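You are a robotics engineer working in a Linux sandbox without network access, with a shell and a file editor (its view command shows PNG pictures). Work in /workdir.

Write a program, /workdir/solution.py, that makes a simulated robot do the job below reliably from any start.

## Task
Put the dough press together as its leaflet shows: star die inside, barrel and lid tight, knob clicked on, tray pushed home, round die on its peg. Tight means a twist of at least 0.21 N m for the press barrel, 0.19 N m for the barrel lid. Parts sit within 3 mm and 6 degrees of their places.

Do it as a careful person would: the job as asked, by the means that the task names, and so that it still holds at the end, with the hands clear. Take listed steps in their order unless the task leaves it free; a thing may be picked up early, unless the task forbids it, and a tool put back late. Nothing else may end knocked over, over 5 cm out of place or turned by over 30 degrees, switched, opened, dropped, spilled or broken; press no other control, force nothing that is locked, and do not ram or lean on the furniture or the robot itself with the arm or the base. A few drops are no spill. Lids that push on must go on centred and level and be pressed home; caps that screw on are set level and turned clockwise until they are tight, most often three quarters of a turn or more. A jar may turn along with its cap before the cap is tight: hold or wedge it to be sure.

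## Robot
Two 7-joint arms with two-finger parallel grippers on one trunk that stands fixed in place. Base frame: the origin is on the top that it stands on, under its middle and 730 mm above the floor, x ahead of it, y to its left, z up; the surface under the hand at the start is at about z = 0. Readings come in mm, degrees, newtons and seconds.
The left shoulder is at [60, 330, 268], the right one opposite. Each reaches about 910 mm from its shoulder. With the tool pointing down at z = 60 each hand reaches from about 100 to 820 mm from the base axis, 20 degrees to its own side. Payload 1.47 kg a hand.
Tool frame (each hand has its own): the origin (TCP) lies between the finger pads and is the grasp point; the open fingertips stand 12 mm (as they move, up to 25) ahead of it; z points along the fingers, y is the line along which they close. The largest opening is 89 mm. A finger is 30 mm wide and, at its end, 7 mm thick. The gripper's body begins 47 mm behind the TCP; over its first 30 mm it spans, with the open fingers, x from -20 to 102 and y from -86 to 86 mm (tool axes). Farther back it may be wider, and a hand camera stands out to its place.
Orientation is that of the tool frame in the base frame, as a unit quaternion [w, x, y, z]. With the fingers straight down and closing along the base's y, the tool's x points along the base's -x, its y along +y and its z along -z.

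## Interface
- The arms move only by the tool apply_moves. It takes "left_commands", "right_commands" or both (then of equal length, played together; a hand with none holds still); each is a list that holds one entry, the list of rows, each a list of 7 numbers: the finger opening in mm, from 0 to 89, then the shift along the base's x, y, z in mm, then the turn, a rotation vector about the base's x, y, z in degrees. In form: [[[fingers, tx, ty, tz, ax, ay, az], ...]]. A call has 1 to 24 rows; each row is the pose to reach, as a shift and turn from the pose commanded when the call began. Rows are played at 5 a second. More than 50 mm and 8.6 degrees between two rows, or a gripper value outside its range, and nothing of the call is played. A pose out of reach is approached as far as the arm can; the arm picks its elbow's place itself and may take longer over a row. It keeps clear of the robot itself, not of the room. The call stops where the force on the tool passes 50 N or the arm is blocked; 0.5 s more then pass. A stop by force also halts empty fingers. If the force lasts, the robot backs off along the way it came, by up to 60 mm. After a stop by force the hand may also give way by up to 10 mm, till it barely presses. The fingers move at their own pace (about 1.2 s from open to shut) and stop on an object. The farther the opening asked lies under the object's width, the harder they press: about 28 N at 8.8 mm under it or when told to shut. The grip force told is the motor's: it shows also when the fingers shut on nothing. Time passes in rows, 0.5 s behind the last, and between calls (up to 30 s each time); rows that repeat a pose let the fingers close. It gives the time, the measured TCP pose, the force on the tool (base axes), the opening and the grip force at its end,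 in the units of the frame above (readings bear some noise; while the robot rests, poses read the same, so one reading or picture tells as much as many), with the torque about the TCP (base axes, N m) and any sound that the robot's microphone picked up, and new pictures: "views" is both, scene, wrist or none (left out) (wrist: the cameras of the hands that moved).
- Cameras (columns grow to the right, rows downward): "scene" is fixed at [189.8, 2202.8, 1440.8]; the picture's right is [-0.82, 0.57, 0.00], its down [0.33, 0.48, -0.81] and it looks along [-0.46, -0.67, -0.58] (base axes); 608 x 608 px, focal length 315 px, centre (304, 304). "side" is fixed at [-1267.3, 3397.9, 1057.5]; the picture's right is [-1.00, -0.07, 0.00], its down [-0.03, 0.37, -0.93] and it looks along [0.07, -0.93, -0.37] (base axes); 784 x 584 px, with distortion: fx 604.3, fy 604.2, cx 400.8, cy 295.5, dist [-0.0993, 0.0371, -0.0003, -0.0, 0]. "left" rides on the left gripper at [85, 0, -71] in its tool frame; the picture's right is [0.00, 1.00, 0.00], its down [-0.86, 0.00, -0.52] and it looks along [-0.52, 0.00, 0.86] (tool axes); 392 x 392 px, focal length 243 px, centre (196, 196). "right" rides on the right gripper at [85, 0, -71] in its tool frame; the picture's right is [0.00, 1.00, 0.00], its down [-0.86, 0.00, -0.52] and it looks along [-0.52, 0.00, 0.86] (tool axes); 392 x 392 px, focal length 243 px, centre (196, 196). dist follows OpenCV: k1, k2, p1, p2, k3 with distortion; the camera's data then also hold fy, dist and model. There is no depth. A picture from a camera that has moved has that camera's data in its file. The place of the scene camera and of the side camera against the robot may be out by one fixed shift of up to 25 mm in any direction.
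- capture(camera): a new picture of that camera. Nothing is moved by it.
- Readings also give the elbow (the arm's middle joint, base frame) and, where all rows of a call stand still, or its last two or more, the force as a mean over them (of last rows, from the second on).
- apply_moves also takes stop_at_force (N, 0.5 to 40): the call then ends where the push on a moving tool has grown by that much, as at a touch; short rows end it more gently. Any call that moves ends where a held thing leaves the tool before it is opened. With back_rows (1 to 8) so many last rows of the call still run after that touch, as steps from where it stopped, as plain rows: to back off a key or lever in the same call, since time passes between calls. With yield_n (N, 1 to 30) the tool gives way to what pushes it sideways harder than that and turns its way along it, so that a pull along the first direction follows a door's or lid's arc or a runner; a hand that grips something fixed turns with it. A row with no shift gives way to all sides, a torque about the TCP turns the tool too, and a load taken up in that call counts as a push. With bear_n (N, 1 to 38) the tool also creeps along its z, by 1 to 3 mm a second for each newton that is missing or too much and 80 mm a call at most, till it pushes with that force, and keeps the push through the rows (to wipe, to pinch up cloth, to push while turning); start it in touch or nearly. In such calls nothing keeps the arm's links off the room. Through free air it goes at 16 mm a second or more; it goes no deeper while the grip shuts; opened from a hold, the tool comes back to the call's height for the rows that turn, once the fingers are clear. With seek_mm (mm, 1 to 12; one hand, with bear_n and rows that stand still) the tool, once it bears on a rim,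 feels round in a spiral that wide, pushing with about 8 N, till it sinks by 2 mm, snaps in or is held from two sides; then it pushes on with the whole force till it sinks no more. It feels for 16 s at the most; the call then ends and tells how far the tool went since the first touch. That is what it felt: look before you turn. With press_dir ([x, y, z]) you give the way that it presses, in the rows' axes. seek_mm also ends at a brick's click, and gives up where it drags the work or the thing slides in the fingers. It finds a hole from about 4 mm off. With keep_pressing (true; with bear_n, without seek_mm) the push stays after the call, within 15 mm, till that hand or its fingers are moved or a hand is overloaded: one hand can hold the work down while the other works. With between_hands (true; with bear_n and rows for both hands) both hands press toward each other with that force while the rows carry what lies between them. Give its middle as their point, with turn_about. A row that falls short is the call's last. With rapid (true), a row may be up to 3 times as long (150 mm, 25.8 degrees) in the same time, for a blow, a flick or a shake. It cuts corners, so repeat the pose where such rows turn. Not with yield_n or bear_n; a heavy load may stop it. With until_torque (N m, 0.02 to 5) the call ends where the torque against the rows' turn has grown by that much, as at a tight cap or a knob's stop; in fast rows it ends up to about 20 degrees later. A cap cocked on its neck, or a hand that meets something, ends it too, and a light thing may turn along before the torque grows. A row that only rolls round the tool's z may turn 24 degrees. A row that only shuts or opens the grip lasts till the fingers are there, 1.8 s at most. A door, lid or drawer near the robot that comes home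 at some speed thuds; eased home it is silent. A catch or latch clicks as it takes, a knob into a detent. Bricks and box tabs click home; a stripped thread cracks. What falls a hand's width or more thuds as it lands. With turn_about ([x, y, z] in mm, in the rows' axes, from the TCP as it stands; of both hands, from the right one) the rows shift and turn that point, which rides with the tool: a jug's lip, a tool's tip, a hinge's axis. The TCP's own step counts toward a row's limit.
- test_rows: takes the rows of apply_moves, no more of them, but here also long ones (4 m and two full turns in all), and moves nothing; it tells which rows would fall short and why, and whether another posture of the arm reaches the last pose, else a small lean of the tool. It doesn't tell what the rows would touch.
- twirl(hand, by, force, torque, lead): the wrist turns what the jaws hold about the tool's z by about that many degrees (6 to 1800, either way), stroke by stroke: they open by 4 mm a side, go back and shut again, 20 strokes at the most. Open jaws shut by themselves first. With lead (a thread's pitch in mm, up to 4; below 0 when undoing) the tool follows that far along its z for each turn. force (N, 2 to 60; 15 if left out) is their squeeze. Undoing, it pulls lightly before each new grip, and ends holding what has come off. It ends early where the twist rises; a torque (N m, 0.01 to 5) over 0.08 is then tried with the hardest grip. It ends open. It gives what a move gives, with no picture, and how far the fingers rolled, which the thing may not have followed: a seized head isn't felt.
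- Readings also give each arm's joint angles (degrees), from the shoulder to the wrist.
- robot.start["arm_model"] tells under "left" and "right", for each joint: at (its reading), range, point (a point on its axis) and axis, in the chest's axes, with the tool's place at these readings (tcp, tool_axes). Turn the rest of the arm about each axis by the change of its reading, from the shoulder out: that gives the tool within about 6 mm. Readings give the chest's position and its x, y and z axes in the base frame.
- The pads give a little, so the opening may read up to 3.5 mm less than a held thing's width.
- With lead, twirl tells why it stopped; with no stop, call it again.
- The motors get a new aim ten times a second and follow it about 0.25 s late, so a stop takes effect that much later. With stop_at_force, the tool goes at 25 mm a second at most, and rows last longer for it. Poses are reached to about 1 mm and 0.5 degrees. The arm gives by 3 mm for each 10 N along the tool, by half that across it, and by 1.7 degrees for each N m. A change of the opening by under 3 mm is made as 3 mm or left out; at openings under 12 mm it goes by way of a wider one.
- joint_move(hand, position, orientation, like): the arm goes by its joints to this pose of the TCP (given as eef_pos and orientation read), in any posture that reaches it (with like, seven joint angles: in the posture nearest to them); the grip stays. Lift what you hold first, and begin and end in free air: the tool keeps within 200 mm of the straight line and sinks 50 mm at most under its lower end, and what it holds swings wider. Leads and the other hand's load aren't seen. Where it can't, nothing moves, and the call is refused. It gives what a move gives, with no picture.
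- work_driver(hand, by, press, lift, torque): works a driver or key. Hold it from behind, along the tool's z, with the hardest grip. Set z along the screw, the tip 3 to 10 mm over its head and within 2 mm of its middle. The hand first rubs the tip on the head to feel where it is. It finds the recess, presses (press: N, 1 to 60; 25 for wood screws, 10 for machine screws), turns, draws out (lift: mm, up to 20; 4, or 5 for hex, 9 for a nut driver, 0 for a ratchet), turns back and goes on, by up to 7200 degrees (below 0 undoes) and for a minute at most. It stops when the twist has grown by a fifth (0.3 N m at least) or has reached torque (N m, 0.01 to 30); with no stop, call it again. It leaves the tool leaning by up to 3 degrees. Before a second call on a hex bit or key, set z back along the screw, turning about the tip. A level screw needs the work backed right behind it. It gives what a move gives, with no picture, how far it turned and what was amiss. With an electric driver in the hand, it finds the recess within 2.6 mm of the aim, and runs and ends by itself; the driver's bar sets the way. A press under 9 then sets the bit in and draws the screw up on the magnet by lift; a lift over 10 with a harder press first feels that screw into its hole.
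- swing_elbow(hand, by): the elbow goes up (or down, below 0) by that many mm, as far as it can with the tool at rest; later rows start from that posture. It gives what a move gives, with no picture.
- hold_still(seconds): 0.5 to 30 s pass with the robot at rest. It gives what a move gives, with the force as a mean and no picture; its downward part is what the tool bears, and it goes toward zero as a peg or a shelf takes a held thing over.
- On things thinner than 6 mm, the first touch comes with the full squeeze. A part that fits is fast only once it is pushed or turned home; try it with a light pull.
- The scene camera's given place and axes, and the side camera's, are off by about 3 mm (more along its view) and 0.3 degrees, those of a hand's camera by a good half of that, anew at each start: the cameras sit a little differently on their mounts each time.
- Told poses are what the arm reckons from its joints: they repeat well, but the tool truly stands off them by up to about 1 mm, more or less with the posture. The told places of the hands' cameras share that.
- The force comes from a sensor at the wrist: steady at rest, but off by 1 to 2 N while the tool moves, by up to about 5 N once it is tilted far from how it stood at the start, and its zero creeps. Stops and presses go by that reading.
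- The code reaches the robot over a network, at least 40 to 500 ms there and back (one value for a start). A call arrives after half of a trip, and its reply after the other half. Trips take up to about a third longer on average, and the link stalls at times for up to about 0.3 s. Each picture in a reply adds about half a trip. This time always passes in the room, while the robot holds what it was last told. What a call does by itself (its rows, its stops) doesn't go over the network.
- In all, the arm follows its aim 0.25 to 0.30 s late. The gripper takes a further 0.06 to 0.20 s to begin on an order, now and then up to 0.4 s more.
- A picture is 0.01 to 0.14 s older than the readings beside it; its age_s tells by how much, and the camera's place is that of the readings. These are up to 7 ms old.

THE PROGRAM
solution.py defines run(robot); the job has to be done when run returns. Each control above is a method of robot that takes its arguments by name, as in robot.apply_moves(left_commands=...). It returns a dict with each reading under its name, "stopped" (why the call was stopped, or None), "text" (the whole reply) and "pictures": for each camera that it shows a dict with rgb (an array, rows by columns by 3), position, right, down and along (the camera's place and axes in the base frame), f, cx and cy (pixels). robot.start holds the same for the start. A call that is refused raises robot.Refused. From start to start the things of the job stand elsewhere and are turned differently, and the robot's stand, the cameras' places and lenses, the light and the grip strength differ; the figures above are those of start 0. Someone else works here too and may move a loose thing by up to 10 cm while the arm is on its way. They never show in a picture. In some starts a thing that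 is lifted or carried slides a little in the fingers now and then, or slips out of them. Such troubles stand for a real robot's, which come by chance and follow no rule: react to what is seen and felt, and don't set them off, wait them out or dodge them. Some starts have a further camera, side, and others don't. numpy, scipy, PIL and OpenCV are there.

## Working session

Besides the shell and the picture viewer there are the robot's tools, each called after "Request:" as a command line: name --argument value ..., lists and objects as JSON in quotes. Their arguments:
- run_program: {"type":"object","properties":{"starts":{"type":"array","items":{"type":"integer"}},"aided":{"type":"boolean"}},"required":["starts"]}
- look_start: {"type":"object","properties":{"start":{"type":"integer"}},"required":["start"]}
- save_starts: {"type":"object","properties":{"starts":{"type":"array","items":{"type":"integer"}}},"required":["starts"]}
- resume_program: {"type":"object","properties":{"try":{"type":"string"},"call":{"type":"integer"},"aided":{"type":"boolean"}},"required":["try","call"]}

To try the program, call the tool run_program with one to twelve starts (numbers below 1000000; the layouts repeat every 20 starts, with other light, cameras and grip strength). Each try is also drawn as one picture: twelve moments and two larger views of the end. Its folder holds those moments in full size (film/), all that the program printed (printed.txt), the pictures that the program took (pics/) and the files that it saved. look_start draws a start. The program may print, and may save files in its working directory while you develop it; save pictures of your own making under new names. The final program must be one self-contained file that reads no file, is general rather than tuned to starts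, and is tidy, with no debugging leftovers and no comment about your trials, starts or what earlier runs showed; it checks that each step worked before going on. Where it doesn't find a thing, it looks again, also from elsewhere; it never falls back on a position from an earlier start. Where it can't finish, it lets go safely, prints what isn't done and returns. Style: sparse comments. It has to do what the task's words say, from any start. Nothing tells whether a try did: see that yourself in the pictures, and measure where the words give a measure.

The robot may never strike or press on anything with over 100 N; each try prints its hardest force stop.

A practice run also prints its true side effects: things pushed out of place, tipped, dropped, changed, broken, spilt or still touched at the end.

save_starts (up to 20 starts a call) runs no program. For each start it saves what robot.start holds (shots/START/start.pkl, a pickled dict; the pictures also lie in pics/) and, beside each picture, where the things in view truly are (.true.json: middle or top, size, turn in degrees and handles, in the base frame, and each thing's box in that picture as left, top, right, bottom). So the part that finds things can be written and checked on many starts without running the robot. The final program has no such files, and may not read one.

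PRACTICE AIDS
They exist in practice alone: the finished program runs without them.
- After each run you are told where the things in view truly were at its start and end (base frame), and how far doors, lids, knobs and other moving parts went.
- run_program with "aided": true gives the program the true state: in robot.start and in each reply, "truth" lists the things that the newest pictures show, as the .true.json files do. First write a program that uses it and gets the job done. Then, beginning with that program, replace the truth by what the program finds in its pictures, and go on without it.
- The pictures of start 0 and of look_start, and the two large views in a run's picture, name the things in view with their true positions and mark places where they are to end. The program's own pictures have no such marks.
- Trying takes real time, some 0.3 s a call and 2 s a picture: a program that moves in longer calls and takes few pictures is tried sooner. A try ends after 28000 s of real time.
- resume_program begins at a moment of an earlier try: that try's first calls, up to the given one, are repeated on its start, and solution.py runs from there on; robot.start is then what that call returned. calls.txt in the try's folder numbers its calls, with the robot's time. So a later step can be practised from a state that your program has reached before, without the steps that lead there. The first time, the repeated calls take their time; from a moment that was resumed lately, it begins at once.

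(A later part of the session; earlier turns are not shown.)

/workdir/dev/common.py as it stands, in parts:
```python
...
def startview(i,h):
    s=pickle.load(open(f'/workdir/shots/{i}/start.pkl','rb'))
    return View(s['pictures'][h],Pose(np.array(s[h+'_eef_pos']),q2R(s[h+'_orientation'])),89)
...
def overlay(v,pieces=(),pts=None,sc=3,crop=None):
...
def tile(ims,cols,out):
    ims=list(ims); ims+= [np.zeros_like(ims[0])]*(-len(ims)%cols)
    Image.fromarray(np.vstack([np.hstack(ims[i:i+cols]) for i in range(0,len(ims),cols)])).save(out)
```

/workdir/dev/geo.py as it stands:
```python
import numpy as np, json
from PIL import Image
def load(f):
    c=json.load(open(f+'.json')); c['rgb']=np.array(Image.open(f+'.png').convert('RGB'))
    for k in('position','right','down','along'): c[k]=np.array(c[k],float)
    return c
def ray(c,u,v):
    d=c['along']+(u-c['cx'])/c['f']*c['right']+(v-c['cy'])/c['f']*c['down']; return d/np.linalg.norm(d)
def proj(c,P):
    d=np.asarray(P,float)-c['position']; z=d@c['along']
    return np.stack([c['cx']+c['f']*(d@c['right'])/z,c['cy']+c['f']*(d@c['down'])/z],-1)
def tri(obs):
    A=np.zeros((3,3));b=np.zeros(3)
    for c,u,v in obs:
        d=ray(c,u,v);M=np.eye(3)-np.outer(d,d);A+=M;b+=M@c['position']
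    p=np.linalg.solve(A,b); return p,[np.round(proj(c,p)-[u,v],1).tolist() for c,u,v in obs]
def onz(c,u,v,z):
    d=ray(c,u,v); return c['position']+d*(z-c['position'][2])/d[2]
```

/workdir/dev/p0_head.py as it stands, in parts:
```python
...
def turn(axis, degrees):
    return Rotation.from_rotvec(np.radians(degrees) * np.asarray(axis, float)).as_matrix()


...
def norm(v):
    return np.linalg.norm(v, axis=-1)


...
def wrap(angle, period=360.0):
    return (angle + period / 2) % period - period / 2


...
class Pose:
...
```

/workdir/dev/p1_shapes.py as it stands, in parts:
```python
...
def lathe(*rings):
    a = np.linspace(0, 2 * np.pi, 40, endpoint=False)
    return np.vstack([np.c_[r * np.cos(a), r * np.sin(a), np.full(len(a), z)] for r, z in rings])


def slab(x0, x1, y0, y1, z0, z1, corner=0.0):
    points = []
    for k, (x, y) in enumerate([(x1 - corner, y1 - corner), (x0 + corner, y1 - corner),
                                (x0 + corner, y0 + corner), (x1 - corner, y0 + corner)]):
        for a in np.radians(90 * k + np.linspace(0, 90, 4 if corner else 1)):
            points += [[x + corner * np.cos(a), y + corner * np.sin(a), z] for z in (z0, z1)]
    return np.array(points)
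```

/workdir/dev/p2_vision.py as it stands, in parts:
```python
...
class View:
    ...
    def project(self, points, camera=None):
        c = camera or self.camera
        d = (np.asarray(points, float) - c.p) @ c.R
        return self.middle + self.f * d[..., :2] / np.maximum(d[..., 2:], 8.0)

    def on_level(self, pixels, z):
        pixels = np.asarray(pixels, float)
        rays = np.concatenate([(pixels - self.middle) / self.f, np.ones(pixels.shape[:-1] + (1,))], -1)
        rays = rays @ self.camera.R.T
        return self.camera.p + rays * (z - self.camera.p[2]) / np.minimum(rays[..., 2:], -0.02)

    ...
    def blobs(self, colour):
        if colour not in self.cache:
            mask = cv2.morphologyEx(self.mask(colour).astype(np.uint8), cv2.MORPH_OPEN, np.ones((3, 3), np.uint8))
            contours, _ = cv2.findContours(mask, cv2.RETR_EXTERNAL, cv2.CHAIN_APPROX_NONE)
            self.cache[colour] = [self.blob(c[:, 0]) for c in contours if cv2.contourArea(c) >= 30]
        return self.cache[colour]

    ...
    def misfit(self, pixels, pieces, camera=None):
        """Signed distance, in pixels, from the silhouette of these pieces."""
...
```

View /workdir/v/a.png

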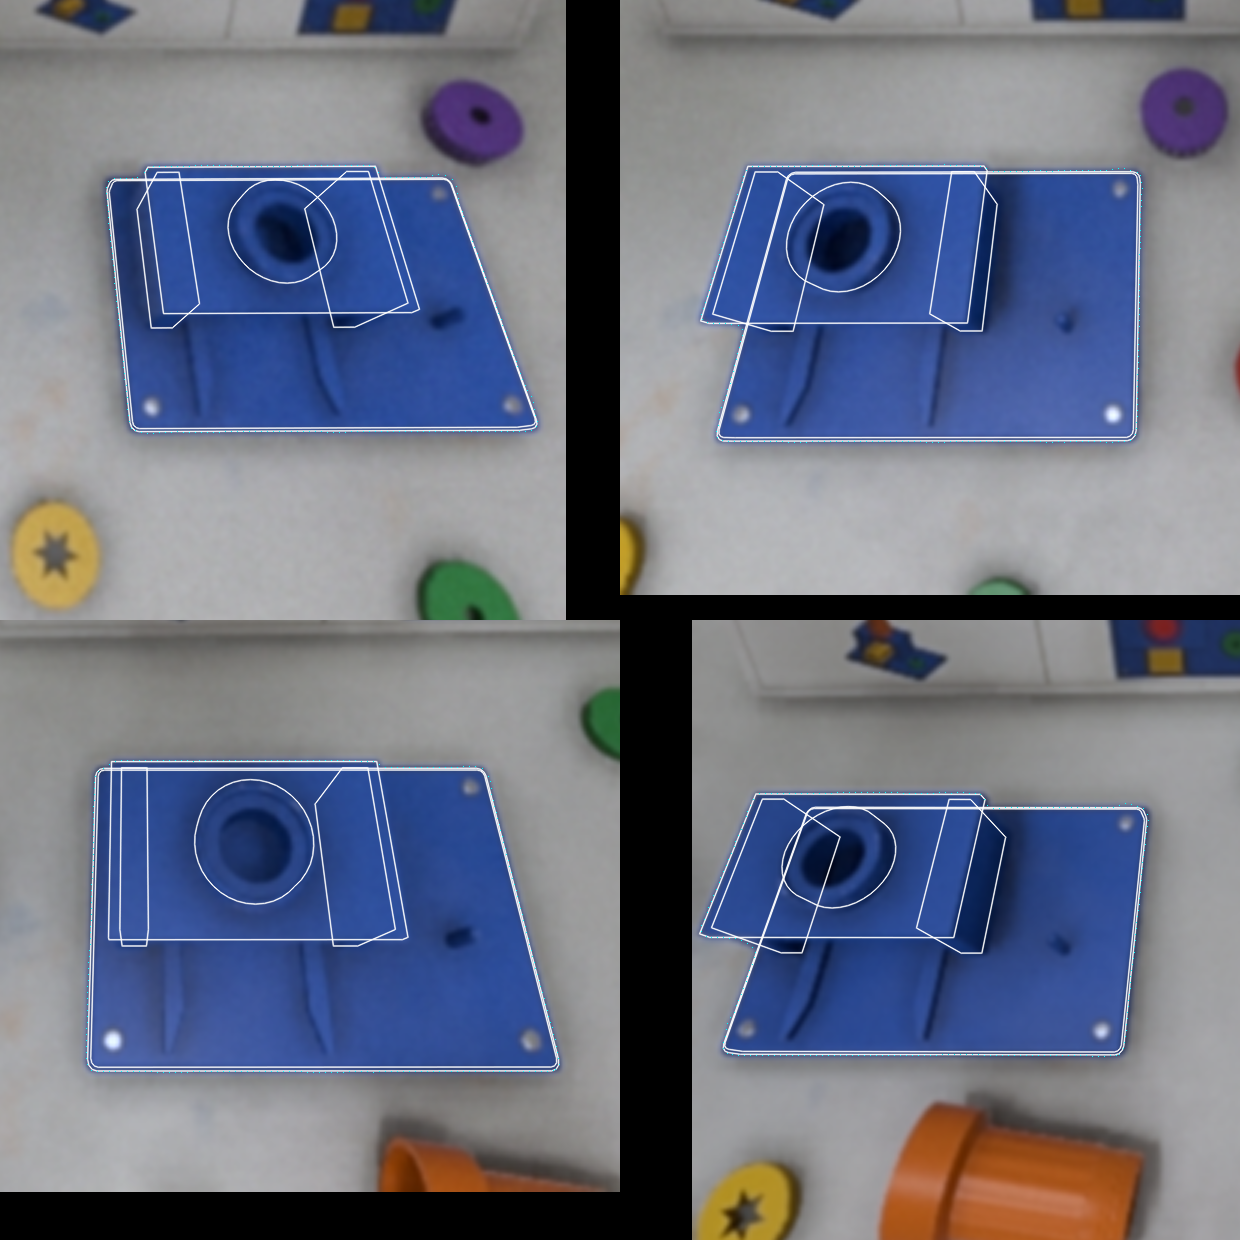

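```bash
cd /workdir; cat > dev/t6.py <<'EOF'
exec(open('dev/common.py').read())
STAND=[slab(-86.8,55.4,-143.3,73.4,0.5,10.2,4.5),slab(-85.3,53.9,-141.8,71.9,0,11.7,3.5),slab(-38,38,-62.7,62.7,64.5,72.1),lathe((25,72),(25,86)),slab(-35,35,46,58,12,72),slab(-35,35,-58,-46,12,72)]
SH={0:(0,-100),3:(0,-200),6:(0,50),9:(-50,0),10:(-50,-50),11:(0,-100),12:(-100,0),13:(-50,50),14:(0,-100),15:(-50,50),16:(-50,-50)}
data={};leaf=[]
for i in range(20):
    T={o['name']:o for o in json.load(open(f'shots/{i}/pics/000_scene.true.json'))['things']}
    for h in HANDS:
        v=startview(i,h); B=v.blobs('blue')
        if not B: continue
        b=max(B,key=lambda b:b.area)
        if b.area<6000 or b.hidden>0.25: continue
        c=v.on_level(b.centre,40); sx,sy=SH.get(i,(0,0)); P=[p+[374+sx,30+sy,0] for p in STAND]
        def cam(x): return v.told*Pose(x[:3],Rotation.from_rotvec(np.radians(x[3:6])).as_matrix())
        r=least_squares(lambda x:np.r_[v.misfit(b.outline,P,cam(x))-x[6],x[:3]/3,x[3:6]*4,x[6]],np.zeros(7),loss='soft_l1',f_scale=0.4)
        print(i,h,r.x,np.median(np.abs(r.fun)).round(2))
        if np.median(np.abs(r.fun))>0.2: continue
        v.camera=cam(r.x)
        for n,col in (('star die','yellow'),('round die','green'),('palm knob','red'),('barrel lid','purple'),('plunger','red'),('catch tray','yellow'),('press barrel','orange')):
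            if n in T:
                u=v.project(T[n]['centre'])
                for b in v.blobs(col):
                    if norm(b.centre-u)<15 and b.hidden<0.02: data.setdefault(n,[]).append((v,b.outline,T[n],r.x[6]))
        L=T['dough press leaflet']; LP=Pose(np.r_[L['centre'][:2],0],turn(Z,L['yaw']+90))
        u=v.project(LP.at([-80,-100,45]))
        for b in B:
            if norm(b.centre-u)<25 and b.hidden<0.02 and b.area>600: leaf.append((v,b.outline,LP))
pickle.dump((data,leaf),open('dev/data6.pkl','wb'))
def quad(d): return np.array([[d[0]+0.364*z,y,z] for y in d[1:3] for z in d[3:5]])
r=least_squares(lambda d:np.concatenate([v.misfit(o,[LP.at(quad(d))]) for v,o,LP in leaf]),[-96,-150,-50,12,85],loss='cauchy',f_scale=0.7)
print('leaf',len(leaf),r.x,np.median(np.abs(r.fun)))
print({k:len(v) for k,v in data.items()})
EOF
time python3 dev/t6.py
```

```text
0 left [ 0.53 -2.02  2.62 -0.19 -0.03  0.11  0.38] 0.05
1 left [-0.66  0.48 -1.07  0.12 -0.3   0.06  0.05] 0.07
1 right [-1.14 -0.14  0.61  0.07  0.01  0.13  0.24] 0.08
2 left [ 0.44 -0.24 -0.89  0.02 -0.03  0.04  0.09] 0.06
2 right [ 0.21 -0.38 -2.89 -0.27  0.11  0.06  0.26] 0.09
5 left [-0.6   0.32  4.61  0.01 -0.01  0.1   0.09] 0.05
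6 left [-0.78 -1.21  3.78 -0.09  0.02 -0.07 -0.13] 0.05
6 right [-4.29  0.01 -0.6  -0.18  0.32  0.06  0.79] 0.07
7 right [ 1.32 -0.01 -0.27 -0.34  0.   -0.06  0.46] 0.07
9 left [-1.26  0.64 -0.29  0.03 -0.17  0.25  0.43] 0.06
10 left [ 0.72 -1.85  1.22 -0.01 -0.1   0.13  0.29] 0.09
10 right [ 0.72 -0.28  3.29 -0.04  0.33  0.15  0.45] 0.09
11 left [ 3.11 -0.63 -0.87  0.08 -0.14 -0.07  0.71] 0.07
11 right [ 0.01 -1.6   1.03  0.04  0.09  0.03  0.32] 0.07
13 left [-3.45 -0.45  2.77  0.05 -0.06  0.41 -0.2 ] 0.11
13 right [-1.23  0.86  9.73 -0.04 -0.07  0.31 -0.26] 0.07
14 left [ 1.89  1.11  1.94 -0.13 -0.1   0.07  0.23] 0.07
17 left [-0.22  1.26 -3.97  0.07 -0.15  0.04  0.36] 0.06
17 right [-2.94  0.1  -0.13  0.02 -0.04  0.36  0.34] 0.08
18 left [ 0.52 -0.88 -1.05 -0.   -0.02 -0.09  0.35] 0.06
18 right [-3.13 -1.53 -1.22 -0.07  0.14 -0.07  0.57] 0.06
19 left [-1.03  1.16  3.75 -0.07 -0.08  0.07  0.29] 0.07
19 right [-3.36 -0.66  0.56  0.02 -0.03 -0.17  0.29] 0.09
leaf 18 [ -88.68 -151.84  -50.08   10.35   77.77] 0.7536462513094193
{'star die': 9, 'plunger': 17, 'catch tray': 6, 'barrel lid': 9, 'palm knob': 11, 'round die': 7, 'press barrel': 7}
real	0m6.328s
user	0m5.561s
sys	0m0.746s
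```

```bash
cd /workdir; cat > dev/t7.py <<'EOF'
exec(open('dev/common.py').read())
data,leaf=pickle.load(open('dev/data6.pkl','rb'))
def lying(x,y,yaw,zc=27.3,tilt=95.0):
    R=turn(Z,yaw)@turn(Y,tilt); return Pose(np.array([x,y,zc])-R[:,2]*52.5,R)
M={'star die':(lambda d:[lathe((d[0],0),(d[0],d[1]))],[21.5,12]),
'round die':(lambda d:[lathe((d[0],0),(d[0],d[1]))],[21.5,12]),
'barrel lid':(lambda d:[lathe((d[0],0),(d[0],d[1]-d[2]),(d[0]-d[2],d[1]))],[28,20,1.5]),
'palm knob':(lambda d:[lathe((d[0],0),(d[1],4),(d[2],10),(d[3],15),(d[4],21),(d[5],26),(d[6],29),(3,30))],[14,18,20.7,21,20,16.5,10]),
'plunger':(lambda d:[lathe((d[0],0),(d[0],d[1])),lathe((d[2],5),(d[2],d[3])),lathe((d[4],100),(d[4],125))],[17.5,8,6,111,4]),
'catch tray':(lambda d:[np.vstack([slab(-d[0],d[0],-d[1],d[1],25,26,d[2]),slab(-d[0]+d[3],d[0]-d[3],-d[1]+d[3],d[1]-d[3],0,1,d[2])])],[28,57.5,6,1.5]),
'press barrel':(lambda d:[lathe((d[0],0),(d[0],d[1])),lathe((d[2],10),(d[2],d[3])),lathe((d[4],80),(d[4],105))],[30,26,24,90,22.5])}
ims=[]
for n,(f,d0) in M.items():
    D=data[n]; k=len(d0); d0=np.array(d0,float)
    def pose(y):
        return lying(*y) if n=='press barrel' else Pose(np.r_[y[:2],0],turn(Z,y[2]))
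    init=[[*t['centre'][:2],t['yaw']-(90 if n=='press barrel' else 0)] for v,o,t,b in D]
    if n=='press barrel':
        init=[min(([*t['centre'][:2],a] for a in range(0,360,5)),key=lambda y:np.abs(v.misfit(o,[pose(y).at(p) for p in f(d0)])).mean()) for v,o,t,b in D]
    def res(x):
        S=f(x[:k]); out=[(x[:k]-d0)*0.3]
        for (v,o,t,b),y,y0 in zip(D,x[k:].reshape(-1,3),init):
            out.append(v.misfit(o,[pose(y).at(p) for p in S])-0.3); out.append([(y[2]-y0[2])*0.01])
        return np.concatenate(out)
    r=least_squares(res,np.r_[d0,np.ravel(init)],loss='soft_l1',f_scale=0.4,max_nfev=20)
    Yv=r.x[k:].reshape(-1,3)
    print(n,r.x[:k],'med',np.median(np.abs(r.fun)).round(2),'pos err',(Yv[:,:2]-[t['centre'][:2] for v,o,t,b in D]).mean(0),(Yv[:,:2]-[t['centre'][:2] for v,o,t,b in D]).std(0),'yaw',wrap(Yv[:,2]-[t['yaw'] for v,o,t,b in D])[:7])
    j=np.argmax([len(o) for v,o,t,b in D]); v,o=D[j][:2]
    ims.append(overlay(v,[pose(Yv[j]).at(p) for p in f(r.x[:k])],o,4,(o.mean(0),390)))
v,o,LP=leaf[3]; ims.append(overlay(v,[LP.at(np.array([[-88.7+0.364*z,y,z] for y in(-151.8,-50) for z in (10.35,77.8)]))],o,4,(o.mean(0),390)))
tile(ims,4,'v/a.png')
EOF
time python3 dev/t7.py; python3 - <<'EOF'
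import sys; sys.path.insert(0,'/workdir/dev')
from geo import *
C={k:load(f'/workdir/runs/003_start1/pics/{k:03d}_left') for k in (4,7,9,11,20,22,24)}
def o(k,X,Y): return C[k],392-X/2,392-Y/2
for n,v in {'leafBL':[o(7,165,623),o(24,146,307)],'blueTL':[o(9,511,679),o(11,513,421),o(20,500,129),o(24,484,201)],'blueBL':[o(11,519,591),o(20,492,238),o(22,530,100)],'panel5':[o(4,208,433),o(7,209,194)],'top':[o(4,600,193),o(4,600,193)]}.items():
    try: p,e=tri(v); print(n,p.round(1),e)
    except Exception as e: pass
EOF
```

```text
star die [21.27  4.62] med 0.1 pos err [1.78 0.7 ] [1.3  1.68] yaw [ 1.96  2.91 -1.3   2.37 -3.05 -2.42 -1.53]
round die [21.19  2.06] med 0.17 pos err [ 2.69 -1.26] [1.12 2.14] yaw [ -2.52  -6.33   0.02  -0.88  -0.39  -2.33 -11.29]
barrel lid [27.68 13.01  8.5 ] med 0.15 pos err [5.24 1.86] [1.96 4.23] yaw [16.08  5.72 -1.58  4.77  4.57  3.4  -1.78]
palm knob [13.22 15.3  18.37 19.55 19.02 15.72 10.  ] med 0.11 pos err [0.38 0.27] [0.62 1.36] yaw [ 0.59  0.45  0.43 -0.23 -0.08  0.14  1.14]
plunger [ 16.18  11.38   5.   111.03   2.79] med 0.15 pos err [2.72 0.4 ] [1.1  1.26] yaw [-4.6  -5.86  1.63 -3.72 -2.22  3.2  19.21]
catch tray [28.14 57.32  7.39  4.8 ] med 0.16 pos err [ 0.37 -1.82] [1.04 1.57] yaw [-0.26  0.27  0.33  0.07  0.52 -0.57]
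press barrel [28.33 23.53 22.21 89.18 20.86] med 0.29 pos err [0.88 0.19] [0.63 2.07] yaw [ 0.29  0.06  0.23  0.08  0.09  0.63 -0.44]
leafBL [529.7 220.1   3.7] [[0.4, -0.1], [-0.2, 0.0]]
blueTL [568.3 -38.2  73.7] [[1.3, -0.5], [1.0, -0.2], [-1.3, 0.7], [-0.2, -0.1]]
blueBL [529.6 -36.5  20.4] [[0.3, 0.1], [0.2, -0.1], [-0.5, 0.0]]
panel5 [619.3 213.9 163.2] [[-0.4, 0.0], [0.4, 0.0]]
top [333.1 164.8 251.3] [[-0.0, -0.0], [-0.0, -0.0]]
real	0m9.886s
user	0m14.871s
sys	0m0.319s
```

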